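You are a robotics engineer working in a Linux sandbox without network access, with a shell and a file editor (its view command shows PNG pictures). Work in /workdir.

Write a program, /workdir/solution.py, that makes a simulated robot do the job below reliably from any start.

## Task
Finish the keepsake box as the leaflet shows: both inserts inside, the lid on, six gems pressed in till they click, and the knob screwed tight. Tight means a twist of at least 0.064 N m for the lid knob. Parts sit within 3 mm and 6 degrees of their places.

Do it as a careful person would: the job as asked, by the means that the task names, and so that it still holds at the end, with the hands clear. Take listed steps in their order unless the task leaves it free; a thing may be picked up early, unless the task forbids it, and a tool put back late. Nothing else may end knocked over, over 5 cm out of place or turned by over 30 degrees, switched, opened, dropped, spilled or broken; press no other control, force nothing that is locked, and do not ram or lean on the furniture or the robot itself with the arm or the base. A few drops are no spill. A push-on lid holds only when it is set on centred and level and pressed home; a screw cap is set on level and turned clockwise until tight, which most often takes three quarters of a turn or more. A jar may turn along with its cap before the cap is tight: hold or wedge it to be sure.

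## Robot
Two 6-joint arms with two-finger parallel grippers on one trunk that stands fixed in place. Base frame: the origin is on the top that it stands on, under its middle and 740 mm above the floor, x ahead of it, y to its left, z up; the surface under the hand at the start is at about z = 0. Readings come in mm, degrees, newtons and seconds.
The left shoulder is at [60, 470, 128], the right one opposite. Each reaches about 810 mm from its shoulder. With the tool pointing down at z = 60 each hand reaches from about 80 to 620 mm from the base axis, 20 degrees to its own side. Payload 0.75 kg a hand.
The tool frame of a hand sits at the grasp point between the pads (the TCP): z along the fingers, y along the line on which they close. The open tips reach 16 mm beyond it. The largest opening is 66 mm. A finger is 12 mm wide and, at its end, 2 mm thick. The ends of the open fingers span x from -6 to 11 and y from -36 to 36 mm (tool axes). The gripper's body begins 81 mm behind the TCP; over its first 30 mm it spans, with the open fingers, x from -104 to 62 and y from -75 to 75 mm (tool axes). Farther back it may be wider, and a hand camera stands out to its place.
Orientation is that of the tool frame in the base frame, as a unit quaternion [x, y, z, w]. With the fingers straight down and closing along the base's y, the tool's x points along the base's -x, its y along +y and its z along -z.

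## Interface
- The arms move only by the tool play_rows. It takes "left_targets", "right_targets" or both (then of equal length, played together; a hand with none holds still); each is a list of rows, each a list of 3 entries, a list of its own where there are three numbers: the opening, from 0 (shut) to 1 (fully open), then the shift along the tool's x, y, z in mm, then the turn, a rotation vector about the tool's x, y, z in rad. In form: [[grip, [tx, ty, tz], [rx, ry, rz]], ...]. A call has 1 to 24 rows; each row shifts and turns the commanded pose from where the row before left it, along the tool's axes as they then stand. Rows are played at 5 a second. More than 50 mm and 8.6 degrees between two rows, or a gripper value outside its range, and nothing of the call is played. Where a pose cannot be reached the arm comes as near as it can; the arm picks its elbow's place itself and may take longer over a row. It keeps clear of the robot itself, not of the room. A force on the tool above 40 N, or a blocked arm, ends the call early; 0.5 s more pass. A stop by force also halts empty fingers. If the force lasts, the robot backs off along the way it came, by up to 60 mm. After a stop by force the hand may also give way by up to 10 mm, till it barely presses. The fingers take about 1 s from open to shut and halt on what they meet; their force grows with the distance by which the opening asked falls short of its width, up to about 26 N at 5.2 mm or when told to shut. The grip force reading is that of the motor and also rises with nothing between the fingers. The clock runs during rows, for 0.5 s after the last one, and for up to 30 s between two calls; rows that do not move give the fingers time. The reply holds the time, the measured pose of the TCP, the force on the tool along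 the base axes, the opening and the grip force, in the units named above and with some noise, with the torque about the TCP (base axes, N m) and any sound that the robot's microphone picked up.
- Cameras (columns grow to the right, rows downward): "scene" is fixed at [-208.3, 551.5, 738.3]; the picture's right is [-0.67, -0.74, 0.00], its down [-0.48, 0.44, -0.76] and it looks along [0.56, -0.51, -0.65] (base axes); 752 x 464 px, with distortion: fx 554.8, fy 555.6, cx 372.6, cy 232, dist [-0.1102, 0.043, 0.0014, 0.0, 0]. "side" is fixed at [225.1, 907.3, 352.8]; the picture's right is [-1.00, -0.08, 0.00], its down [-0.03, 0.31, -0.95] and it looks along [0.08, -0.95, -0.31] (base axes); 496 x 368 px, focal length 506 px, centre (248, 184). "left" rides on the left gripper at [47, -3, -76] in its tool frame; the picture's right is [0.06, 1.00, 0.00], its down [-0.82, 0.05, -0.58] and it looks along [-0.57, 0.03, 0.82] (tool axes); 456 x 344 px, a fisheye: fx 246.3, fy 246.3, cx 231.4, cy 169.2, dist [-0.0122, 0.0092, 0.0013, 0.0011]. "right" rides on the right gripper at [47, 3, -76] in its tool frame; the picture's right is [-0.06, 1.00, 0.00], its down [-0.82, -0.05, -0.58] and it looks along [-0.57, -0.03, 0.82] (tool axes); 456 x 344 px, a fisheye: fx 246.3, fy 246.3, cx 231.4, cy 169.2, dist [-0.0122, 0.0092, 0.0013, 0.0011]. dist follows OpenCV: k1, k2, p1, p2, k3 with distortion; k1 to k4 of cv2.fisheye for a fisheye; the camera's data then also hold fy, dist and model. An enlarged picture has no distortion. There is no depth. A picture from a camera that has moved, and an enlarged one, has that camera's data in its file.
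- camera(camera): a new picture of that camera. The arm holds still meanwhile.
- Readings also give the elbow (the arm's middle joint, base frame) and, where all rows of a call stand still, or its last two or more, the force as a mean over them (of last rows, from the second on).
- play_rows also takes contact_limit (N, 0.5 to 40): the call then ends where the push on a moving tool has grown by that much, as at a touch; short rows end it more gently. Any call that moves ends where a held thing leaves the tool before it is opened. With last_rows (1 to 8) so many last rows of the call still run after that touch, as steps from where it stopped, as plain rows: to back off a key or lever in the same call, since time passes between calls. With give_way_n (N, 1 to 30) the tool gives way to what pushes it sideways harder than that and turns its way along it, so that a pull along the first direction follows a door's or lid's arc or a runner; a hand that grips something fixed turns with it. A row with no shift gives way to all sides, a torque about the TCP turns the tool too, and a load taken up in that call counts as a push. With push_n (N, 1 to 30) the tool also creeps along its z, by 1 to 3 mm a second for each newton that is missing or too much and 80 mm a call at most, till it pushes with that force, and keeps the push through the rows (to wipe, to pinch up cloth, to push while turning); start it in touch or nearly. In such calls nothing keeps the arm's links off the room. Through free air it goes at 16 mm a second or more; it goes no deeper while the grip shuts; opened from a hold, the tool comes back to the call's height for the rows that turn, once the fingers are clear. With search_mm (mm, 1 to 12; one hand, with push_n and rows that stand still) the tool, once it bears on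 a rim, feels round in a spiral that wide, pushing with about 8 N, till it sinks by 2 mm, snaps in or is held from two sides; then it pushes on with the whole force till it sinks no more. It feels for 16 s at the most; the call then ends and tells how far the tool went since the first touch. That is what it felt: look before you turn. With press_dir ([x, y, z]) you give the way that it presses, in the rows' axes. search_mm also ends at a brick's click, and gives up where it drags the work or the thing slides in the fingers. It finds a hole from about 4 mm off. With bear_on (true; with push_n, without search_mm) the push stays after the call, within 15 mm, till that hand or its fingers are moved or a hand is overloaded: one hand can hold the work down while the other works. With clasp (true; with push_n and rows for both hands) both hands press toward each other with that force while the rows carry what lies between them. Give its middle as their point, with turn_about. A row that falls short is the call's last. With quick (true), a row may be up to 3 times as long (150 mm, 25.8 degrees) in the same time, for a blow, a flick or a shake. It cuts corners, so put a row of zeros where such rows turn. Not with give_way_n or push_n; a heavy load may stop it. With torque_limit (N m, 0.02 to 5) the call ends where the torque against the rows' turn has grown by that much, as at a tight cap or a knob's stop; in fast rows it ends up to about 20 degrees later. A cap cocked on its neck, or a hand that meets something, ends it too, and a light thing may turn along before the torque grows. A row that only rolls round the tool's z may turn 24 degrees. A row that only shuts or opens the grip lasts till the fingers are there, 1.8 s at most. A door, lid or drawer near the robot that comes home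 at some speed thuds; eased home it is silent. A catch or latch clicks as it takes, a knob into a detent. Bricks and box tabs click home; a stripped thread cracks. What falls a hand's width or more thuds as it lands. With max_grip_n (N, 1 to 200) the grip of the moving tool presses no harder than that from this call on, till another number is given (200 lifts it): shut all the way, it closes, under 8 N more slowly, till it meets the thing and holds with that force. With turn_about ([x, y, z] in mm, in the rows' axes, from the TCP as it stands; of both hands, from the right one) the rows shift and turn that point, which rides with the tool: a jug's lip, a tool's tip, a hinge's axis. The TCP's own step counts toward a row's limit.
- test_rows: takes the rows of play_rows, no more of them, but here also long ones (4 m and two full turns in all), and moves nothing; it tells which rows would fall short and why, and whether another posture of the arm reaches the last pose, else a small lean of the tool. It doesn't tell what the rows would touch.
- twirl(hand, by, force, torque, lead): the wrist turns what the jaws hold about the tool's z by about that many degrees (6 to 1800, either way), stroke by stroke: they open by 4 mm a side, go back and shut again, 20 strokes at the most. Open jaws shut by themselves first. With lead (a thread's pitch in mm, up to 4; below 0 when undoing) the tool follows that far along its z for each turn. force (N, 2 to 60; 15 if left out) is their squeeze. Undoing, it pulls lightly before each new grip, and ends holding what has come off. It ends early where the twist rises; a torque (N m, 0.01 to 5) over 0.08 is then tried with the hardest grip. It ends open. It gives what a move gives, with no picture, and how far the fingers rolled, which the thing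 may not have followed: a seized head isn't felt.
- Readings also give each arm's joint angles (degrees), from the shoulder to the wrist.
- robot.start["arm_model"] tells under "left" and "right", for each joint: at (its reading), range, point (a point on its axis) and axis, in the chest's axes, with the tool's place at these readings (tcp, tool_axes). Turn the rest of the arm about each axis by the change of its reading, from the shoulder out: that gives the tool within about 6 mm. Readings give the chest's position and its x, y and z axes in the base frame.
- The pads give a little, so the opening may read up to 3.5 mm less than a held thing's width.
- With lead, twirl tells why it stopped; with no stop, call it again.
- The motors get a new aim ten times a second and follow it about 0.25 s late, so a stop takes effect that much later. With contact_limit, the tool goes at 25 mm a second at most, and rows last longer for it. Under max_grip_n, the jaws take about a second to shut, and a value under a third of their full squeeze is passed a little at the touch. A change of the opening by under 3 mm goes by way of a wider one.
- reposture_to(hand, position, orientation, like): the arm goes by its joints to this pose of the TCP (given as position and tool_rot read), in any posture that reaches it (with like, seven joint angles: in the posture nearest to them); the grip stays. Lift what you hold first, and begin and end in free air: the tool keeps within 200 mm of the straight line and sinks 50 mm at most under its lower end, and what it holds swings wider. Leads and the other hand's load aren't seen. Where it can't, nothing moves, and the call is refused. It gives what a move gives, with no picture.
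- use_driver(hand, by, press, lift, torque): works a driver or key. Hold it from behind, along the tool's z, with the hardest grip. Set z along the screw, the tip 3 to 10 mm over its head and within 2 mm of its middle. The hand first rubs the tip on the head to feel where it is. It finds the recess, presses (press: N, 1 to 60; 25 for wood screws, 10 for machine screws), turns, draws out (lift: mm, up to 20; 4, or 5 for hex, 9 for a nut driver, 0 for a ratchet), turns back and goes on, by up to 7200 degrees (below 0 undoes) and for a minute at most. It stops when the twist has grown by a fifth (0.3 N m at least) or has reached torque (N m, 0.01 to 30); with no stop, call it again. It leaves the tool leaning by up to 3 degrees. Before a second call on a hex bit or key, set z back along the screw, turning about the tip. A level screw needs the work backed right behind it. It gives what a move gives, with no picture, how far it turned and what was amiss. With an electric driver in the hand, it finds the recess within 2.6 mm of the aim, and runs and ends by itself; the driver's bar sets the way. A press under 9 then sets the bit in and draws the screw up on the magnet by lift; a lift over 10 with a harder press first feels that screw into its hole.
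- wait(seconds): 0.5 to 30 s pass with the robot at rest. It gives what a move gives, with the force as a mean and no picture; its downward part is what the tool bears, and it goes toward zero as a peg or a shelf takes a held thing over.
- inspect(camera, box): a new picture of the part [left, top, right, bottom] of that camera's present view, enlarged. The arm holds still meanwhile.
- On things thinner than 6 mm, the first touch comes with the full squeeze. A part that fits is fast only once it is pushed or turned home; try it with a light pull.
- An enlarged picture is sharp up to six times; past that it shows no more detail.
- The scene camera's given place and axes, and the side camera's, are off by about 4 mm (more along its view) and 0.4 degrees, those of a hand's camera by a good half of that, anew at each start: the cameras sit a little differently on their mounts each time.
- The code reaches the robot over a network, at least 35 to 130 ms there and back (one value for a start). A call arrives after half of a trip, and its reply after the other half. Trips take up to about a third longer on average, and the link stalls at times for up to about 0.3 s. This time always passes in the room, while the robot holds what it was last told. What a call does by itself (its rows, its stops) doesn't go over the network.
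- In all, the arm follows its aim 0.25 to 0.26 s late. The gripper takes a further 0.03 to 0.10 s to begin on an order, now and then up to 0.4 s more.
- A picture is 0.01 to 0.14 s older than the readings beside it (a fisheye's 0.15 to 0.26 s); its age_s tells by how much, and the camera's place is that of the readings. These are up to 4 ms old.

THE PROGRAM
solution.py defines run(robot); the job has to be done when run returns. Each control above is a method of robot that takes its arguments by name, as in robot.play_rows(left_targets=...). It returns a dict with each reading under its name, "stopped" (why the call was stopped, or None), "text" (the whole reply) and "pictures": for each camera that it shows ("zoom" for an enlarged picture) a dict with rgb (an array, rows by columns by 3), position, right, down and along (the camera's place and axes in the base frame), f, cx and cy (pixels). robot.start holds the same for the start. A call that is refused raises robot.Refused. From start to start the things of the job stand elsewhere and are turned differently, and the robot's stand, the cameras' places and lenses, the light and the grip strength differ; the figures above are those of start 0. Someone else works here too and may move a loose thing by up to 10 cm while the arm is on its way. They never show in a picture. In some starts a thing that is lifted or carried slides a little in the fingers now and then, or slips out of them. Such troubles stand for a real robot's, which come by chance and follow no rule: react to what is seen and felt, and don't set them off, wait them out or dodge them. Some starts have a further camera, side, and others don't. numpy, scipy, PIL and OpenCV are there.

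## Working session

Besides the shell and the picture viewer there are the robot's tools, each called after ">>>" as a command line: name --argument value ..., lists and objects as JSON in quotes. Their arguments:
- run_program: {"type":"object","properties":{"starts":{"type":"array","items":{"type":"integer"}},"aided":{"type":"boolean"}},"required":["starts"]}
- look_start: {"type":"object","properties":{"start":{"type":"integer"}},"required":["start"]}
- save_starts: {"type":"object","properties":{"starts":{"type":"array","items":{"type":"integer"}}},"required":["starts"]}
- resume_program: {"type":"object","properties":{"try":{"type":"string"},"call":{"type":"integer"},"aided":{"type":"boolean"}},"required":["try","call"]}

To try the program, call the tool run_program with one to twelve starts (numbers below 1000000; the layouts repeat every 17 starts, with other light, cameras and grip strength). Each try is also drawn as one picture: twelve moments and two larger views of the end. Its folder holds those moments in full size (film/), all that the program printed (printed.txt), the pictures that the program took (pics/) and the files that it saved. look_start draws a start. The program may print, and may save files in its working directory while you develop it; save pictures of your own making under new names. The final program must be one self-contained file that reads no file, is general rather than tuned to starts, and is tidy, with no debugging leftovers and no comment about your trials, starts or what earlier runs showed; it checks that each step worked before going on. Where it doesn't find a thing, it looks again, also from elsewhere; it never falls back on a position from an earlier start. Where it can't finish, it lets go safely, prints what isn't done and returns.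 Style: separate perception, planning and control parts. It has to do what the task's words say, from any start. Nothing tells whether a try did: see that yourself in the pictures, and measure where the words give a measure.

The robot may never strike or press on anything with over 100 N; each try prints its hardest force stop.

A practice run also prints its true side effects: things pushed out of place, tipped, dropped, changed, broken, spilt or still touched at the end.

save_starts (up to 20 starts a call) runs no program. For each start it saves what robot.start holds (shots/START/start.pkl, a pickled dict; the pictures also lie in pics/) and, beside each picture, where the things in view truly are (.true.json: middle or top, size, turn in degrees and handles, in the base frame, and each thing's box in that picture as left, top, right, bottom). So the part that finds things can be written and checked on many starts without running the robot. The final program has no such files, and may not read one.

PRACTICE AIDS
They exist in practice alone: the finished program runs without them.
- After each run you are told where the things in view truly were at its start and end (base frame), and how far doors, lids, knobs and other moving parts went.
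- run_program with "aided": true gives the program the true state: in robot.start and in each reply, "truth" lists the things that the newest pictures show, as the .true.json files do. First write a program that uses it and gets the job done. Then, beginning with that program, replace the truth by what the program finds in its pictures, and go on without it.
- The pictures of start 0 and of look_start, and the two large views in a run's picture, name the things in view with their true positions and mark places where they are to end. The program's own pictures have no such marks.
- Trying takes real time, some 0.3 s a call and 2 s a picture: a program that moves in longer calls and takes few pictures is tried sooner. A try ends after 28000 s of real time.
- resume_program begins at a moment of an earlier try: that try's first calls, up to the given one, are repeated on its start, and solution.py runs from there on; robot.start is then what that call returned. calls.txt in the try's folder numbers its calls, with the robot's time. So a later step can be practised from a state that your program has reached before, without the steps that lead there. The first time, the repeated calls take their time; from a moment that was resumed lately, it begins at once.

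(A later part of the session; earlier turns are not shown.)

```bash
cd /workdir && cat src/h_scene.py
```

```text
# ======================================================================================
# Perception: what is where, and how a loose part lies
# ======================================================================================

STOCK = {"lid": 1, "ring insert": 1, "earring insert": 1, "oval gem": 2, "square gem": 2, "round gem": 2, "knob": 1,
         "spare yellow gem": 1, "spare red gem": 1}
LID_SEAT = shift(0, 0, BOX.height - LID_PLUG)
ROBOT_BODY = [(stack((ellipse(radius, radius, 8), 0), (ellipse(radius, radius, 8), height)), shift(x, y, 0))
              for radius, height, x, y in ((115, 25, 60, 470), (70, 170, 60, 470), (115, 25, 60, -470),
                                           (70, 170, 60, -470), (55, 80, 0, 0), (40, 600, 0, 0))]
# Walls may stand at the edges of the table, which lie so far from the middle of the board
WALLS = [block(x, y, (0, 900)) for x, y in (((365, 450), (-790, 790)), ((-500, 450), (-790, -700)), ((-500, 450), (700, 790)))]
FAR_LOOK, NEAR_LOOK = [4, 4, 2, 0.5, 0.5, 1], [1.5, 1.5, 1.5, 0.5, 0.5, 0.5]
GROUND = block((-900, 900), (-900, 900), (-50, 0)), np.eye(4)


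class Setback(Exception):
    """A step didn't work out; things are looked for anew and it is tried again."""


def sighted(kind, views, guess, screens):
    """The best fit of a large thing that lies level, in the few views that show it best."""
    rim, middle = kind.rim(guess @ shift(0, 0, kind.high[2] - 5)), apply(guess, kind.middle)
    views = sorted(views, key=lambda view: -view.sees(rim, screens).mean() ** 2 * view.scale(middle))[:4]
    fits = [fit_outline([view], kind.shape, guess, [7, 7, 1, 0.2, 0.2, 3], screens) for view in views]
    return max(fits, key=lambda fit: fit.support + fit.weakest)


def tie(views, thing, spread, screens):
    """Puts a thing where the first view shows it and makes all cameras agree with that; tells whether all show it."""
    fits = [fit_long([view], thing.shape, thing.place, spread, screens) for view in views]
    note("tie", np.array([fit.support for fit in fits]), *[d6(fit.place, thing.place)[:3] for fit in fits])
    if min((fit.support for fit in fits), default=0) < thing.kind.least:
        return False
    thing.place = fits[0].place
    for view, fit in zip(views, fits):
        view.camera = thing.place @ inverse(fit.place) @ view.camera
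    return True


class Relief:
    """The heights, round a spot, of all that a part may come to rest on: level things given as (tops, pose)."""

    CELL = 0.5

    def __init__(self, things, spot, radius):
        self.corner, count = spot[:2] - radius, int(2 * radius / self.CELL)
        self.heights = np.zeros((count, count), np.float32)
        for tops, place in things:
            for corners, top in tops:
                cells = (apply(place, np.c_[corners, np.zeros(len(corners))])[:, :2] - self.corner) / self.CELL
                outline = cv2.convexHull(np.rint(8 * cells[:, ::-1]).astype(np.int32))
                cv2.fillConvexPoly(self.heights, outline, float(place[2, 3] + top), shift=3)

    def rest(self, kind, attitude, spot):
        """The pose, leaning out of the attitude as need be, in which a part's middle is lowest over a spot."""
        lean = np.zeros(2)
        for step in np.radians([9, 3, 1, 0.33]):
            leans = lean + step * np.mgrid[-3:4, -3:4].reshape(2, -1).T
            turns = Rotation.from_rotvec(np.c_[leans, np.zeros(len(leans))]).as_matrix() @ attitude[:3, :3]
            points = kind.skin @ turns.transpose(0, 2, 1)
            cells = np.rint((points[..., :2] + spot - self.corner) / self.CELL).astype(int)
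            heights = (self.heights[cells[..., 0], cells[..., 1]] - points[..., 2]).max(axis=1)
            best = np.argmin(heights + np.linalg.norm(leans, axis=1))
            lean = leans[best]
        return pose(turns[best], np.r_[spot, heights[best]]) @ shift(*-kind.middle)


class Scene:
    """The board, the leaflet, the work (the box, or its lid once that is on) and the loose things."""

    def __init__(self):
        self.board = self.leaflet = self.work = None
        self.fitted, self.loose, self.awkward = [], [], []

    @property
    def closed(self):
        return self.work is not None and self.work.kind.name == "lid"

    def work_screens(self):
        box = [(KINDS["box"].hull, self.work.place @ inverse(LID_SEAT))] if self.closed else []
        return [self.work.screen] + box + self.fitted_screens()

    def fitted_screens(self):
        return [(step.kind.hull, self.work.place @ step.seat) for step in self.fitted if step.kind.small]

    def screens(self, but=None):
        """All that a hand has to keep clear of."""
        if self.work is None:
            return ROBOT_BODY
        walls = [(wall, shift(*self.board.place[:2, 3], 0)) for wall in WALLS]
        things = [thing.screen for thing in [self.leaflet, *self.loose] if thing is not but]
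        return ROBOT_BODY + walls + self.work_screens() + things

    def ground(self):
        return [GROUND, (BOARD_SLAB, self.board.place)]

    def level_work(self):
        """Drops what earlier looks made of the work's height and tilt; it stands on the board."""
        foot = BOARD_TOP + self.closed * LID_SEAT[2, 3]
        self.work.place = shift(*self.work.place[:2, 3], foot) @ turn("z", yaw_of(self.work.place))

    def add(self, step):
        seat = self.work.place @ step.seat
        self.fitted.append(step)
        self.loose = [thing for thing in self.loose if np.linalg.norm((thing.place - seat)[:2, 3]) > 12]
        if step.kind.name == "lid":
            self.work = Thing(step.kind, seat)

    def rims(self):
        """What stands up from the work, and may hide some of a part that is in it or on it."""
        solids = [bezel.solids[0] for bezel in LID.fittings] if self.closed else BOX.walls
        return [(solid, self.work.place) for solid in solids] + self.fitted_screens()

    def over_work(self, place):
        return (np.abs(apply(inverse(self.work.place), place[:3, 3])[:2]) < self.work.kind.high[:2] + 3).all()

    def seated(self, step, views):
        """Whether the views show a part in its seat, rather than absent or caught on the rim."""
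        work, kind = self.work, step.kind
        if kind.name == "lid":
            return self.lid_seated(views)
        cover = [(kind.hull, work.place @ step.seat)] * kind.small + self.fitted_screens()
        if not tie(views, work, FAR_LOOK, cover):
            raise Setback(f"the {work.kind.name} isn't where it was")
        seat, rims = work.place @ step.seat, self.rims()
        caught = [place for place in self.lies(kind, pose(seat[:3, :3]), seat[:3, 3])
                  if place[2, 3] > seat[2, 3] + step.entry / 4 and tilt_of(place) < 30]
        fits = [fit_outline(views, kind.shape, place, [2, 2, 2, 2, 2, 1.5], rims) for place in [seat] + caught]
        note("seated", kind.name, np.array([fit.support for fit in fits]), fits[0].count, d6(fits[0].place, seat), np.array([coloured(view, kind, seat) for view in views]))
        present = max(coloured(view, kind, seat) for view in views) > 0.4
        return present and fits[0].support > max(0.5 if kind.small else 0.25, max(fit.support for fit in fits) - 0.17)

    def lid_seated(self, views):
        """Whether the views show the lid level, with the box right under it."""
        box = self.work
        lid = Thing(KINDS["lid"], box.place @ LID_SEAT)
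        if not tie(views, lid, [4, 4, 3, 2, 2, 1], []):
            return False
        box.place = lid.place @ inverse(LID_SEAT)
        fit = fit_long(views, BOX, box.place, [2, 2, 3, 0.5, 0.5, 0.5], [(LID.solids[0], lid.place)])
        note("seated lid", fit.support, fit.count, d6(fit.place, box.place), tilt_of(lid.place))
        return fit.support > 0.45 and np.linalg.norm((fit.place - box.place)[:3, 3]) < 2.3 and tilt_of(lid.place) < 4.5

    def take_in(self, views):
        """Finds everything in a survey's views. The first survey also calibrates the arms."""
        first = self.work is None
        if first:
            self.board = Thing(KINDS["board"], self.likeliest(Chart(views), "board", BOARD_TOP))
            for millimetres, degrees in ((20, 3), (10, 2)):
                calibrate_joints(views, [self.board], millimetres, degrees)
        chart = Chart(views, self.board)
        self.leaflet = Thing(KINDS["leaflet"], self.likeliest(chart, "leaflet", 0, np.arange(-126, -53, 2)))
        chart.ignore([self.leaflet.screen])
        self.find_work(chart)
        if first:
            for millimetres, degrees in ((6, 1.5), (3, 1)):
                calibrate_joints(views, [self.board, self.work], millimetres, degrees)
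        self.find_loose(chart)

    @staticmethod
    def likeliest(chart, name, foot, yaws=None):
        found = chart.search(KINDS[name], foot, 1, yaws)
        if not found or found[0][0] < 0.15:
            raise Setback(f"the {name} isn't in sight")
        return found[0][1]

    def find_work(self, chart):
        """Finds the box, or its lid; a box that a loose lid hides is taken to be under that."""
        top = BOARD_TOP + LID_SEAT[2, 3]
        kind, foot = (KINDS["lid"], top) if self.closed else (KINDS["box"], BOARD_TOP)
        guesses = [place for _, place in chart.search(kind, foot, 3)]
        if self.work:
            self.level_work()
            guesses.append(self.work.place)
            lids = [] if self.closed else chart.search(KINDS["lid"], top, 1)
            if any(score > 0.3 and self.over_work(place) for score, place in lids):
                return
        fit = max((sighted(kind, chart.views, guess, self.fitted_screens()) for guess in guesses),
                  key=lambda fit: fit.support + fit.weakest, default=Fit(None))
        if fit.support < 0.4:
            raise Setback(f"the {kind.name} isn't in sight")
        note("work", fit.support, fit.weakest, fit.place[:3, 3], yaw_of(fit.place))
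        before = -90 if self.work is None else yaw_of(self.work.place)
        yaw = before + wrapped(yaw_of(fit.place) - before, 180)
        self.work = Thing(kind, shift(*fit.place[:2, 3], foot) @ turn("z", yaw))

    def find_loose(self, chart):
        """Finds the large things and then the small ones: on the table and, if that is their turn, on the work."""
        self.loose = []
        for small in (False, True):
            wanted = {KINDS[name]: count - sum(step.kind.name == name for step in self.fitted)
                      for name, count in STOCK.items() if KINDS[name].small == small}
            others, found = [self.leaflet.screen] + [thing.screen for thing in self.loose], []
            levels = [(BOARD_TOP / 2, self.work_screens())]
            levels += [(self.work.place[2, 3] + (LID_TOP if small else 28), self.fitted_screens())] * (small == self.closed)
            for foot, screens in levels:
                chart.ignore(others + screens)
                found += [(score, Thing(kind, place)) for kind, count in wanted.items() if count
                          for score, place in chart.search(kind, foot, count + 2)
                          if score > 0.3 and self.over_work(place) == (foot > BOARD_TOP)]
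            for score, thing in sorted(found, key=lambda find: -find[0] / self.doubt(find[1])):
                if wanted[thing.kind] and all(np.linalg.norm((thing.middle - other.middle)[:2]) > 12 for other in self.loose):
                    wanted[thing.kind] -= 1
                    self.loose.append(thing)
                    note("found", thing.kind.name, float(score), thing.place[:3, 3].round())

    def doubt(self, thing):
        """A find counts for less far from the board, and where earlier ones came to nothing."""
        beyond = np.abs(apply(inverse(self.board.place), thing.middle)[:2]) - BOARD_HALF
        return 1 + (max(beyond.max(), 0) / 150) ** 2 + self.mishaps(thing) / 2

    def mishaps(self, thing):
        """How often a part could not be made out, or taken, about where this one lies."""
        return sum(kind is thing.kind and np.linalg.norm((spot - thing.middle)[:2]) < 20 for kind, spot in self.awkward)

    def lies(self, kind, attitude, spot):
        """The different poses in which a part in about this attitude can rest on a spot or a few mm from it."""
        work, poses = self.work, []
        things = [([(BOARD_SLAB.vertices[:, :2], 0)], self.board.place), (work.shape.tops, work.place)]
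        things += [(step.kind.shape.tops, work.place @ step.seat) for step in self.fitted if step.kind.small == self.closed]
        relief, levers = Relief(things, spot, np.linalg.norm(kind.size) / 2 + 8), [1, *[kind.size[0] / 2] * 3]
        for offset in [(0, 0), *ellipse(3, 3, 8)]:
            place = relief.rest(kind, attitude, spot[:2] + offset)
            if all(np.linalg.norm(difference(place, other)[2:] * levers) > 2 for other in poses):
                poses.append(place)
        return poses

    def guesses(self, part, top):
        """For each way up that a part may lie, the pose that best fits a view from above."""
        kind = part.kind
        found = [place for score, place in Chart([top]).search(kind, part.place[2, 3], 3) if score > 0.25]
        rough = min(found, key=lambda place: np.linalg.norm(place[:2, 3] - part.middle[:2]), default=None)
        if rough is None or np.linalg.norm(rough[:2, 3] - part.middle[:2]) > 30:
            raise Setback(f"the {kind.name} isn't where it was")
        if not kind.small:
            return [self.large_guess(kind, top, rough)]
        yaws = [yaw_of(rough)] if kind.period == 180 else range(0, kind.period, 30)
        ways = [(0, yaws), (180, yaws), (90, [yaws[0], yaws[0] + 180] if kind.period == 180 else range(0, 360, 45))]
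        return [self.best_lie(kind, top, [place for yaw in yaws for place in
                                          self.lies(kind, turn("z", yaw) @ turn("x", roll), rough[:3, 3])])
                for roll, yaws in ways]

    def large_guess(self, kind, top, rough):
        """The fit of a large part that rests on what is known or, if that is clearly better, lies propped or tipped."""
        rough = fit_long([top], kind.shape, rough, [7, 4, 5, 2, 2, 4], self.rims()).place
        level, spot = turn("z", yaw_of(rough)), np.r_[rough[:2, 3], BOARD_TOP]
        tilts = [turn("y", np.degrees(rise / kind.size[0])) @ turn("x", roll)
                 for roll in (0, -13, 13, -26, 26) for rise in (0, -16, 16) if roll or rise]
        tilts += [turn("x", roll) for roll in (-45, 45, -90, 90)]
        resting = self.best_lie(kind, top, self.lies(kind, level, rough[:3, 3]))
        propped = self.best_lie(kind, top, [kind.laid(level @ tilt, spot) for tilt in tilts])
        return propped if propped.support > resting.support + 0.12 else resting

    def best_lie(self, kind, top, poses):
        """The best of the fits that begin at these poses. A small part keeps the height at which it rests."""
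        slack, rims = 2.1 + kind.size[0] / 50, self.rims()
        fits = [fit_outline([top], kind.shape, place, [slack, slack, 2, *[leeway(place)] * 2, 12], rims) for place in poses]
        fit, start = max(zip(fits, poses), key=lambda pair: pair[0].support)
        if kind.small:
            lower = (apply(fit.place, kind.middle) - apply(start, kind.middle))[2]
            fit.place = top.slid(fit.place, fit.place[2, 3] - lower)
        return fit


def leeway(place):
    """Degrees by which a part's tilt is in doubt: few if it lies flat on a face."""
    return 0.7 if abs(wrapped(tilt_of(place), 180)) < 1 else 4.0


def depth_leeway(kind):
    """Millimetres by which a picture may change a part's height. A small part's outline doesn't tell its distance."""
    return 0.03 if kind.small else 1.8


def side_support(kind, fit, view, screens):
    """How well a pose that was found from above also fits a view from the side."""
    doubt, shifts = leeway(fit.place), np.array([(0, 0), *ellipse(5, 5, 4)]) @ view.camera[:3, :2].T
    return best_fit([view], kind.shape, fit.place, shifts, [3, 3, 3, doubt, doubt, 3], screens).support
```

```bash
cd /workdir && cat src/p_job.py
```

```text
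# ======================================================================================
# Control: looking, carrying and fitting
# ======================================================================================

KNOB_GRIP, KNOB_BEARING, KNOB_TWIST, KNOB_ROLL = 26.0, 12.0, 0.09, 160.0


def refit(thing, views, spread, screens=(), axes=np.eye(3)):
    """Updates a thing's pose from new views; it is a setback if the thing isn't there."""
    fit = (fit_outline if thing.kind.small else fit_long)(views, thing.shape, thing.place, spread, screens, axes)
    note("fit", thing.kind.name, fit.support, fit.weakest, fit.count, d6(fit.place, thing.place))
    if fit.support < thing.kind.least:
        raise Setback(f"the {thing.kind.name} isn't where it was")
    thing.place = fit.place
    return fit


class Worker:
    """Both arms and what they can do. One works at a time while the other is parked."""

    def __init__(self, robot):
        self.arms = [Arm(robot, "left"), Arm(robot, "right")]
        self.scene, self.surveys = Scene(), 0

    def park(self, arm):
        if not arm.parked:
            arm.move(*route(arm, park_pose(arm.side), self.scene.screens()))
            arm.parked = True

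    def go(self, arm, tool, opening=None):
        self.park(self.arms[arm is self.arms[0]])
        arm.parked = False
        if opening is not None:
            arm.opening = opening
        arm.move(*route(arm, tool, self.scene.screens(arm.load and arm.load.part)))

    def survey(self):
        """Looks over the whole table with both hands and finds everything anew."""
        views, self.surveys = [], self.surveys + 1
        for arm in self.arms:
            own = []
            for tool in survey_poses(arm.side, self.surveys - 1):
                if strain(arm, tool) is not None:
                    self.go(arm, tool, FULL_OPENING)
                    own.append(arm.look())
            if self.scene.work is None:
                calibrate_mount(arm.model, own)
            views += own
        self.scene.take_in(views)

    def examine(self, part):
        """Finds how a loose part lies: from above and, as a small one may be upside down, from the side."""
        screens = self.scene.screens(part) + self.scene.ground()[1:]
        arm, tool = top_vantage(self.arms, part, screens)
        self.go(arm, tool, FULL_OPENING)
        fits = self.scene.guesses(part, arm.look(part.points))
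        scores, sides = np.array([fit.support for fit in fits]), []
        note("examine", part.kind.name, arm.side, scores, np.array([tilt_of(fit.place) for fit in fits]))
        if scores.max() < part.kind.least_clear:
            raise Setback(f"what was taken for the {part.kind.name} is something else, or lies upside down")
        scores[0] += 0.03
        while len(fits) > 1 and len(sides) < 3 and np.diff(np.sort(scores))[-1] < (0.15 if sides else 0.3):
            part.place = fits[np.argmax(scores)].place
            vantage = side_vantage(self.arms, part, screens, sides)
            if vantage is None:
                break
            self.go(*vantage, FULL_OPENING)
            sides.append(vantage[0].look(part.points))
            scores += [side_support(part.kind, fit, sides[-1], screens) for fit in fits]
            note("side", vantage[0].side, scores)
        part.place = fits[np.argmax(scores)].place
        note("lies", part.middle, tilt_of(part.place), yaw_of(part.place))

    def pick(self, part, arm, grasp):
        """Takes a part, checks the fingers' opening, lifts it and sees how it sits in them."""
        doubt, rims = [depth_leeway(part.kind), *[leeway(part.place)] * 2], self.scene.rims()
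        self.go(arm, above(arm, part.place @ grasp.hold, 45), grasp.opening)
        views = [arm.look(part.points)]
        refit(part, views, [4, 4, *doubt, 3], rims)
        arm.poise(part.place @ grasp.hold, 20, 2.0)
        views.append(arm.look(part.points))
        refit(part, views, [1.5, 1.5, *doubt, 2], rims)
        arm.poise(part.place @ grasp.hold, 20, 1.1)
        arm.lower(part.place @ grasp.hold, free=True)
        note("lowered", d6(arm.tool, part.place @ grasp.hold))
        origin = arm.tool
        arm.grip(0, max_grip_n=200)
        note("gripped", arm.width, grasp.width)
        if not -4.5 < arm.width - grasp.width < 3:
            arm.grip(grasp.opening)
            raise Setback(f"the fingers missed the {part.kind.name}")
        arm.load = Load(part, grasp, inverse(part.place) @ origin, origin, arm.width)
        arm.rise(40)
        self.see_hold(arm, arm.look(part.points))

    def see_hold(self, arm, view):
        """Sees how the load sits in the fingers, in which it may have slid or swung."""
        load = arm.load
        refit(load.part, [view], [2, 1, depth_leeway(load.part.kind), 1, 3, 1.5], axes=arm.tool)
        load.hold = inverse(load.part.place) @ arm.tool
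        note("hold", d6(inverse(load.hold), inverse(load.grasp.hold)), arm.width)

    def set_down(self, arm, tool):
        """Lowers the load till it stands, with the tool at about this pose, and lets go."""
        self.go(arm, above(arm, tool, 30))
        arm.poise(tool, 18, 3.0)
        arm.lower(shift(0, 0, -3) @ tool)
        note("set down", d6(arm.tool, tool))
        arm.grip(arm.load.grasp.opening)
        arm.rise(45)

    def drag(self, part):
        """Draws a part that no hand can take away from what is in the way."""
        arm, touch, way = plan_drag(self.arms, part, self.scene, self.scene.screens(part))
        note("DRAG", part.kind.name, arm.side, way, touch[:3, 3])
        self.go(arm, above(arm, touch, 30), 3)
        arm.poise(touch, 18, 2.0)
        arm.lower(shift(0, 0, -5) @ touch)
        arm.draw(way, 5)
        note("drawn", d6(arm.tool, touch))
        arm.rise(45)
        part.place = shift(*(0.6 * way)) @ part.place

    def recover(self):
        """After a setback: a load goes back to where it came from, and the hands rise clear."""
        for arm in self.arms:
            if not arm.parked:
                arm.rise(max(100 - arm.tool[2, 3], 5))
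                if arm.load:
                    self.set_down(arm, arm.load.origin)

    def withdraw(self):
        """Lets go of any load and parks both hands."""
        for _ in range(3):
            try:
                self.recover()
                for arm in self.arms:
                    self.park(arm)
                return
            except Setback as setback:
                print(f"Clearing the hands: {setback}.")

    def install(self, step):
        """Fetches a part, by stopovers if it lies badly or far off, and sets it in its seat."""
        scene = self.scene
        parts = [part for part in scene.loose if part.kind is step.kind]
        if not parts:
            raise Setback(f"no loose {step.kind.name} is in sight")
        goal = scene.work.place @ step.seat
        part = min(parts, key=lambda part: (scene.mishaps(part), np.linalg.norm((part.place - goal)[:2, 3])))
        for _ in range(8):
            scene.awkward.append((part.kind, part.middle))
            self.examine(part)
            situation = self.arms, part, step, scene, scene.screens(part)
            plan = plan_fitting(*situation) or plan_shifting(*situation)
            if plan is None:
                self.drag(part)
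                continue
            note("PLAN", step.label, plan.arm.side, plan.grasp.yaw, plan.grasp.lean, plan.final, plan.cost, plan.place[:3, 3], tilt_of(plan.place))
            seat = inverse(scene.work.place) @ plan.place
            views = [self.see_box(plan)] if plan.final and not part.kind.small else []
            self.pick(part, plan.arm, plan.grasp)
            scene.awkward.pop()
            if plan.final:
                return self.set_in(plan.arm, step, seat, views)
            self.set_down(plan.arm, plan.place @ plan.arm.load.hold)
        raise Setback(f"the {part.kind.name} won't lie so that it can be fitted")

    def entry(self, arm, step, seat, sunk=0.0):
        """The tool's pose at which its load has gone so far into its seat."""
        return self.scene.work.place @ shift(0, 0, step.entry - sunk) @ seat @ arm.load.hold

    def around(self, seat):
        return apply(self.scene.work.place @ shift(*seat[:3, 3]), [(x, y, 0) for x in (-32, 32) for y in (-20, 20)])

    def see_box(self, plan):
        """Looks at the box with the hand that will bring a large part, which would hide much of it."""
        arm, box = plan.arm, self.scene.work
        self.scene.level_work()
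        self.go(arm, box_vantage(arm, plan.place @ plan.grasp.hold, box), FULL_OPENING)
        view = arm.look(box.points)
        if refit(box, [view], FAR_LOOK).weakest < 0.25:
            raise Setback("the box isn't where it was")
        return view

    def see_work(self, arm, seat, views, spread):
        """Adds a view past the load to the others and updates the work's pose from them."""
        part, work = arm.load.part, self.scene.work
        view = arm.look(np.vstack([self.around(seat) if part.kind.small else work.points, part.points]))
        self.see_hold(arm, view)
        view.screens.append(part.screen)
        refit(work, views + [view], spread, self.scene.fitted_screens())

    def align(self, arm, step, seat, views):
        """Brings the load over its seat, looks at both, and lowers it till the two just meet."""
        if views:
            self.go(arm, above(arm, self.entry(arm, step, seat), 20))
        else:
            self.scene.level_work()
            self.go(arm, above(arm, self.entry(arm, step, seat), 30))
            self.see_work(arm, seat, [], FAR_LOOK)
        arm.poise(self.entry(arm, step, seat), 16, 1.5)
        self.see_work(arm, seat, views, NEAR_LOOK)
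        arm.poise(self.entry(arm, step, seat), 16, 0.7)
        arm.lower(self.entry(arm, step, seat))
        note("entry", d6(arm.tool, self.entry(arm, step, seat)))

    def sink(self, arm, home):
        """Lowers the load toward a pose. If it stays on a rim, it feels round for the way in."""
        if arm.lower(shift(0, 0, -2) @ home) - 2 > 3.4:
            note("down", d6(arm.tool, home))
            arm.feel_in(10)
        note("sunk", d6(arm.tool, home))
        if (arm.tool - home)[2, 3] > 4.2:
            raise Setback(f"the {arm.load.part.kind.name} doesn't go in")

    def set_in(self, arm, step, seat, views):
        """Lowers the load into its seat as far as the fingers allow, and lets go. views: earlier ones of the work."""
        name = step.kind.name
        if name.endswith("insert"):
            self.set_in_insert(arm, step, seat, views)
        else:
            self.align(arm, step, seat, views)
            home = self.entry(arm, step, seat, step.depth)
            if step.gem:
                arm.lower(shift(0, 0, -2) @ home)
                note("down", d6(arm.tool, home))
            elif name == "lid":
                self.sink(arm, home)
                arm.press([10, 20])
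            else:
                self.sink(arm, home)
                arm.screw(KNOB_ROLL, KNOB_BEARING, KNOB_TWIST)
        arm.grip(arm.width + 8)
        arm.rise(40)

    def set_in_insert(self, arm, step, seat, views):
        """An insert goes in over the low divider, well clear of the end wall, and then slides up to that wall."""
        inward, outward = (shift(mm * np.sign(seat[0, 3]), 0, 0) @ seat for mm in (-4, 3))
        self.align(arm, step, inward, views)
        self.sink(arm, self.entry(arm, step, inward, 6))
        arm.slide(self.entry(arm, step, outward, 8))
        arm.lower(self.entry(arm, step, outward, step.depth), free=True)
        note("down", d6(arm.tool, self.entry(arm, step, outward, step.depth)))

    def sits(self, step):
        """Sees from above and at a slant whether a part is in its seat."""
        scene, views = self.scene, []
        scene.level_work()
        part = Thing(step.kind, scene.work.place @ step.seat)
        for arm, tool in seat_vantages(self.arms, part, scene.work, scene.screens()):
            self.go(arm, tool, FULL_OPENING)
            views.append(arm.look(self.around(step.seat) if step.kind.small else scene.work.points))
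        return scene.seated(step, views)

    def reach_onto(self, step, hold, opening, roll=None):
        """Poises a hand over a part that is in its seat; returns the arm and the tool's pose for the hold."""
        scene, work = self.scene, self.scene.work
        scene.level_work()
        others = [scene.leaflet.screen] + scene.fitted_screens()
        arm, tool = plan_touch(self.arms, work.place @ step.seat, hold, others, roll)
        hold = inverse(work.place) @ tool
        self.go(arm, above(arm, tool, 35), opening)
        cover = [(step.kind.hull, work.place @ step.seat)] + scene.fitted_screens()
        refit(work, [arm.look(self.around(step.seat))], FAR_LOOK, cover)
        arm.poise(work.place @ hold, 20, 1.1)
        return arm, work.place @ hold

    @property
    def clicks(self):
        return sum(arm.clicks for arm in self.arms)

    def press_gem(self, step):
        """Presses on a gem with the shut fingertips, harder and harder till it clicks."""
        clicks = self.clicks
        arm, touch = self.reach_onto(step, shift(0, 0, step.kind.high[2]) @ FINGERTIPS_DOWN, 3)
        arm.lower(shift(0, 0, -3) @ touch)
        arm.press([6, 12, 20, 28], lambda: self.clicks > clicks)
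        note("tip press", d6(arm.tool, touch), self.clicks - clicks)
        arm.rise(35)

    def tighten(self, step):
        """Screws the knob down, with a new grip for each stroke, till it withstands the twist."""
        grasp = Grasp(step.kind, 0, 0, higher=2.5)
        for _ in range(6):
            arm, tool = self.reach_onto(step, grasp.hold, grasp.opening, -KNOB_ROLL)
            arm.lower(tool, free=True)
            note("at knob", d6(arm.tool, tool))
            arm.grip(0, max_grip_n=KNOB_GRIP)
            gripped = abs(arm.width - grasp.width) < 4
            note("gripped", arm.width, grasp.width)
            tight = gripped and arm.screw(KNOB_ROLL, KNOB_BEARING, KNOB_TWIST)
            note("stroke", arm.q[5], tight, d6(arm.tool, tool)[:3], arm.width)
            arm.grip(grasp.opening)
            arm.rise(40)
            if tight:
                return
            if not gripped:
                raise Setback("the fingers missed the knob")
        raise Setback("the knob doesn't get tight")


# ======================================================================================
# The job
# ======================================================================================

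ATTEMPTS = 7


def carry_out(worker, step, again=False):
    """Does one step, or sees to it again; after a setback it looks round and tries anew. Tells whether it is done."""
    scene, clicks = worker.scene, worker.clicks
    if again:
        scene.fitted.remove(step)
    for attempt in range(ATTEMPTS):
        try:
            if attempt or scene.work is None:
                worker.recover()
                worker.survey()
            if not ((attempt or again) and worker.sits(step)):
                again = False
                worker.install(step)
                if worker.clicks <= clicks and not worker.sits(step):
                    raise Setback(f"the {step.kind.name} isn't in its seat")
            if step.gem and worker.clicks <= clicks:
                worker.press_gem(step)
                if worker.clicks <= clicks and not again:
                    raise Setback("the gem doesn't click")
            if step.kind.name == "knob":
                worker.tighten(step)
            scene.add(step)
            return True
        except Setback as setback:
            print(f"Fitting {step.label}: {setback}.")
            note("SETBACK", step.label, setback)
    return False


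def mend_gems(worker):
    """If a gem was heard to pop out, goes over them all till as many have clicked as were fitted."""
    gems = [step for step in worker.scene.fitted if step.gem]
    for step in gems:
        if worker.clicks < len(gems):
            carry_out(worker, step, again=True)


def run(robot):
    worker = Worker(robot)
    for step in STEPS:
        if not carry_out(worker, step) and not step.kind.small:
            break
        if step in STEPS[-2:]:
            mend_gems(worker)
    worker.withdraw()
    undone = [step.label for step in STEPS if step not in worker.scene.fitted]
    if worker.clicks < sum(step.gem for step in worker.scene.fitted):
        undone.append("a gem that popped out again")
    print("Not done: " + ", ".join(undone) + "." if undone else "The keepsake box is finished.")
```

```bash
cd /workdir && cat src/e_parts.py
```

```text
# ======================================================================================
# Perception: the parts. Each has its origin in the middle of its foot, x along its length
# ======================================================================================

BROWN, DARK, CREAM, MAUVE = (0.7, -0.1, -0.6), (-0.1, -0.2, -0.3), (-0.5, 0.9, 0.2), (0.0, -0.8, 0.8)
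GOLD, PINK, TEAL, PURPLE = (0.4, 0.3, -0.7), (0.7, -1.0, 0.3), (-0.7, 0.4, 0.3), (0.1, -0.9, 0.7)


class Shape:
    """A part as a union of convex solids of one colour. tops: its outlines from above with their heights, in layers."""

    def __init__(self, solids, colour, spacing=0.0):
        self.solids, self.colour, self.spacing = solids, colour, spacing
        self.vertices = np.vstack([solid.vertices for solid in solids])
        self.tops = [(solid.vertices[:, :2], solid.vertices[:, 2].max()) for solid in solids]

    def contours(self, eye, spacing):
        points, directions = [], []
        for solid in self.solids:
            rim, along = solid.outline(eye, spacing)
            free = np.ones(len(rim), bool)
            for other in self.solids:
                if other is not solid:
                    free &= ~other.crossed(eye, rim, grow=-0.05, beyond=True)
            points.append(rim[free])
            directions.append(along[free])
        return [(np.vstack(points), np.vstack(directions), self.colour)]


def flat_outline(corners, height, spacing):
    """Points round a level polygon (corners anticlockwise from above), clockwise in a picture."""
    corners = np.asarray(corners, float)[::-1]
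    return along_polygon(np.c_[corners, np.full(len(corners), height)], corners, spacing)


def rectangle(x, y):
    return [(x[0], y[0]), (x[1], y[0]), (x[1], y[1]), (x[0], y[1])]


class Tray(Shape):
    """A cuboid that is open on top, where its inside looks darker than its rim."""

    def __init__(self, size, wall, colour, dividers):
        x, y = size[0] / 2, size[1] / 2
        super().__init__([block((-x, x), (-y, y), (0, size[2]))], colour, 2.0)
        self.mouth, self.height = rectangle((wall - x, x - wall), (wall - y, y - wall)), size[2]
        self.walls = [block(*ranges, (0, size[2])) for side in (-1, 1) for ranges in (
            ((side * (x - wall), side * x), (-y, y)), ((-x, x), (side * (y - wall), side * y)))]
        self.tops += [(self.mouth, wall)] + [(rectangle(span, (wall - y, y - wall)), top) for span, top in dividers]

    def contours(self, eye, spacing):
        mouth = [(*flat_outline(self.mouth, self.height, spacing), DARK)]
        return super().contours(eye, spacing) + mouth * int(eye[2] > self.height)


def ellipse(x, y, count=32):
    angles = np.arange(count) * 2 * np.pi / count
    return np.c_[x * np.cos(angles), y * np.sin(angles)]


def octagon(half, cut):
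    near = half - cut
    return np.array([(half, -near), (half, near), (near, half), (-near, half),
                     (-half, near), (-half, -near), (-near, -half), (near, -half)])


def stack(*levels):
    """The convex solid round level outlines, each given with its height."""
    return Solid(np.vstack([np.c_[corners, np.full(len(corners), z)] for corners, z in levels]))


def inside(corners, points):
    sides = np.roll(corners, -1, axis=0) - corners
    reach = points[:, None] - corners
    return (sides[:, 0] * reach[..., 1] - sides[:, 1] * reach[..., 0] >= 0).all(axis=1)


class Bezel(Shape):
    """A gold ring on the lid with a chamfered mouth; grown(d) is its outline, d mm outside the bore."""

    def __init__(self, grown, at, foot, height, wall, chamfer):
        top = foot + height
        super().__init__([stack((grown(wall) + at, foot), (grown(wall) + at, top))], GOLD)
        self.bore = [(grown(0) + at, foot), (grown(0) + at, top - chamfer), (grown(chamfer) + at, top)]
        self.tops += [(grown(chamfer / 2) + at, foot)]

    def contours(self, eye, spacing):
        points, directions = [], []
        for corners, z in self.bore:
            rim, along = flat_outline(corners, z, spacing)
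            seen = np.ones(len(rim), bool)
            for other, level in self.bore:
                if level != z:
                    seen &= inside(other, (eye + (rim - eye) * (level - eye[2]) / (z - eye[2]))[:, :2])
            points.append(rim[seen])
            directions.append(along[seen])
        return super().contours(eye, spacing) + [(np.vstack(points), np.vstack(directions), -np.array(GOLD))]


class Group:
    """Shapes that belong together; each may hide the outline of the others."""

    def __init__(self, base, fittings, spacing):
        self.base, self.fittings, self.spacing = base, fittings, spacing
        self.solids = [solid for shape in [base] + fittings for solid in shape.solids]
        self.vertices = np.vstack([solid.vertices for solid in self.solids])
        self.tops = [top for shape in [base] + fittings for top in shape.tops]

    def contours(self, eye, spacing):
        result = []
        for shape in [self.base] + self.fittings:
            for points, directions, colour in shape.contours(eye, max(spacing, shape.spacing)):
                free = np.ones(len(points), bool)
                for other in self.fittings:
                    if other is not shape:
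                        free &= ~other.solids[0].crossed(eye, points, grow=0.5, beyond=True)
                result.append((points[free], directions[free], colour))
        return result


def dome(x, y):
    """A gem with an upright elliptic wall and a rounded crown."""
    crown = [(ellipse(x * np.cos(t), y * np.cos(t)), 8.8 + 4.1 * np.sin(t)) for t in np.radians([0, 20, 40, 60, 80])]
    return stack((ellipse(x - 0.5, y - 0.5), 0), (ellipse(x, y), 0.5), *crown)


class SquareGem(Shape):
    """Seen along its axis, its walls mirror what is round them, and the end that faces the eye stands out."""

    def __init__(self, colour):
        foot, shoulder, table = (octagon(7.8, 1.9), 0), (octagon(7.8, 1.9), 8.8), (octagon(4.9, 1.4), 13)
        super().__init__([stack(foot, shoulder, table)], colour)
        self.ends = stack(foot, (foot[0], 0.1)), stack(shoulder, table)

    def contours(self, eye, spacing):
        end = [(*self.ends[int(eye[2] > 0)].outline(eye, spacing), self.colour)]
        return super().contours(eye, spacing) + end * int(abs(unit(eye)[2]) > 0.75)


def lid_shape():
    top, foot, bevel = LID_TOP, LID_PLUG, 0.5
    full, small = rectangle((-105, 105), (-29, 29)), rectangle((bevel - 105, 105 - bevel), (bevel - 29, 29 - bevel))
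    slab = Shape([stack((small, foot), (full, foot + bevel), (full, top - bevel), (small, top))], CREAM, 2.5)
    bores = {"oval": lambda d: ellipse(8.55 + d, 14.1 + d), "square": lambda d: octagon(8.37 + d, 2.35 + 0.586 * d),
             "round": lambda d: ellipse(8 + d, 8 + d)}
    return Group(slab, [Bezel(bore, np.array([end * BEZEL_AT[cut], 0]), top, BEZEL_HEIGHT, 1.8, 1.2)
                        for cut, bore in bores.items() for end in (-1, 1)], 1.0)


def ring_insert_shape():
    levels = [(0, 0, 0), (0, 0, 10), (0.85, 1, 20), (4.4, 4.4, 24)]
    return Shape([stack(*[(rectangle((x - 48, 48 - x), (y - 23, 23 - y)), z) for x, y, z in levels])], PINK, 1.5)


def knob_shape():
    def lathed(*profile):
        return stack(*[(ellipse(r, r), z) for r, z in profile])
    return Shape([lathed((7.7, 0), (6.2, 11.6)), lathed((6.8, 11.6), (11.6, 18), (11.6, 25), (8.8, 29))], GOLD)


def finger(*levels):
    """The finger on the +y side of a shut hand, from its half widths, and y, at heights above its tip."""
    return Solid(apply(TIPS, [(x * side, y, -back) for side in (-1, 1) for x, y, back in levels]))


class Fingertips(Shape):
    """The ends of both fingers at an opening, in the tool frame."""

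    def __init__(self, width):
        end = finger((5.2, 0, 0), (5.2, 1.3, 0), (15.2, 3, 30), (12.8, 11.4, 30)).vertices + [0, width / 2, 0]
        super().__init__([Solid(end * [1, side, 1]) for side in (-1, 1)], DARK)

    def contours(self, eye, spacing):
        return [(points[points[:, 2] > -5], along[points[:, 2] > -5], colour)
                for points, along, colour in super().contours(eye, spacing)]


TIPS = shift(3, 0, 16)
FINGER = finger((5.2, 0, 0), (5.2, 1.6, 0), (15.2, 1.5, 30), (13.2, 11.4, 30), (29, 4, 72), (25, 27, 72))
LID_PLUG, LID_TOP, BEZEL_HEIGHT = 6.0, 14.7, 3.75
BEZEL_AT = {"oval": 36.2, "square": 62.3, "round": 87.4}
BOARD = Shape([block((-355, 355), (-145, 145), (-0.1, 0))], MAUVE, 6.0)
BOARD_TOP, BOARD_HALF = 8.0, np.array([360.0, 150.0])
BOARD_SLAB = block((-360, 360), (-150, 150), (-BOARD_TOP, 0))
BOX = Tray((210, 58, 40), 5.0, BROWN, [((-2, 2), 30)])
LID = lid_shape()
RING_INSERT = ring_insert_shape()
EARRING_INSERT = Tray((96, 46, 22), 2.8, TEAL, [((-17, -15), 20), ((15, 17), 20)])
OVAL = Shape([dome(13.5, 8)], PINK)
SQUARE = SquareGem(TEAL)
ROUND = Shape([dome(7.3, 7.3)], PURPLE)
KNOB = knob_shape()
LEAFLET = Shape([stack((rectangle((-210, 210), (0, 195)), 0), (rectangle((-210, 210), (190, 195)), 265))], CREAM)


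def fingers(tool, width):
    return [(FINGER, tool @ TIPS @ turn("z", angle) @ shift(0, width / 2, 0) @ inverse(TIPS)) for angle in (0, 180)]


class Kind:
    """A sort of thing. period: the turn that leaves it alike.

    It is held at the height pinch above its foot, with the fingertips reaching so far beyond that.
    A fit of its outline with less support than least, or than least_clear in a clear view, is taken for something else.
    """

    LEAST = {"lid": (0.52, 0.52), "earring insert": (0.4, 0.6)}

    def __init__(self, name, shape, hue, period, pinch=0.0, beyond=0.0):
        self.name, self.shape, self.hue, self.period, self.pinch, self.beyond = name, shape, hue, period, pinch, beyond
        underside = shape.vertices[shape.vertices[:, 2] < shape.vertices[:, 2].min() + 0.01]
        self.hull = Solid(np.vstack([shape.vertices, underside * [1, 1, 0]]))
        self.low, self.high = self.hull.vertices.min(axis=0), self.hull.vertices.max(axis=0)
        self.size, self.middle = self.high - self.low, (self.low + self.high) / 2
        self.small = bool(self.size[0] < 40)
        self.least, self.least_clear = self.LEAST.get(name, (0.22, 0.35) if self.small else (0.4, 0.4))

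    def rim(self, place):
        """Points all round the thing, low down."""
        corners = np.array(rectangle((self.low[0], self.high[0]), (self.low[1], self.high[1])))
        return apply(place, along_polygon(np.c_[corners, np.full(4, 5.0)], corners, 6.0)[0])

    def radii(self, ways):
        """How far it is from the middle to the surface in each of these directions."""
        rates = np.maximum(ways @ self.hull.planes[:, :3].T, 1e-9)
        return (-(self.hull.planes @ np.r_[self.middle, 1]) / rates).min(axis=1)

    @cached_property
    def skin(self):
        """Points on the thing's surface, taken from its middle: of a large one, on its underside and low on its sides."""
        if self.small:
            ways = unit(np.random.default_rng(0).normal(size=(300, 3)))
            return np.vstack([ways * self.radii(ways)[:, None], self.hull.vertices - self.middle])
        layers = [(5.5, 0), (2.5, LID_PLUG), (0, LID_PLUG)] if self.name == "lid" else [(0, 0), (0, 7), (0, 14)]
        grids = [np.meshgrid(*[np.linspace(-half, half, int(half / 1.6)) for half in self.high[:2] - inset], z)
                 for inset, z in layers]
        return np.vstack([np.stack(grid, -1).reshape(-1, 3) for grid in grids]) - self.middle

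    def turns(self):
        return [turn("z", angle) for angle in range(0, 360, self.period)]

    def laid(self, attitude, spot):
        """The pose in this attitude with the middle over a spot, and the lowest point as high as that spot."""
        lowest = apply(attitude, self.hull.vertices)[:, 2].min()
        return shift(*(spot - np.r_[apply(attitude, self.middle)[:2], lowest])) @ attitude


class Thing:
    def __init__(self, kind, place):
        self.kind, self.shape, self.place = kind, kind.shape, place

    @property
    def points(self):
        return apply(self.place, self.kind.hull.vertices)

    @property
    def middle(self):
        return apply(self.place, self.kind.middle)

    @property
    def screen(self):
        return self.kind.hull, self.place


KINDS = {kind.name: kind for kind in [
    Kind("board", BOARD, "board", 180), Kind("leaflet", LEAFLET, "cream", 360),
    Kind("box", BOX, "box and inserts", 180), Kind("lid", LID, "cream", 180, LID_PLUG + 3.0),
    Kind("ring insert", RING_INSERT, "pink", 180, 14.0), Kind("earring insert", EARRING_INSERT, "teal", 180, 15.0),
    Kind("oval gem", OVAL, "pink", 180, 5.0), Kind("square gem", SQUARE, "teal", 90, 5.0),
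    Kind("round gem", ROUND, "purple", 15, 5.0), Kind("knob", KNOB, "gold", 15, 21.5, 6.5),
    Kind("spare yellow gem", OVAL, "yellow", 180), Kind("spare red gem", SQUARE, "red", 90)]}
```

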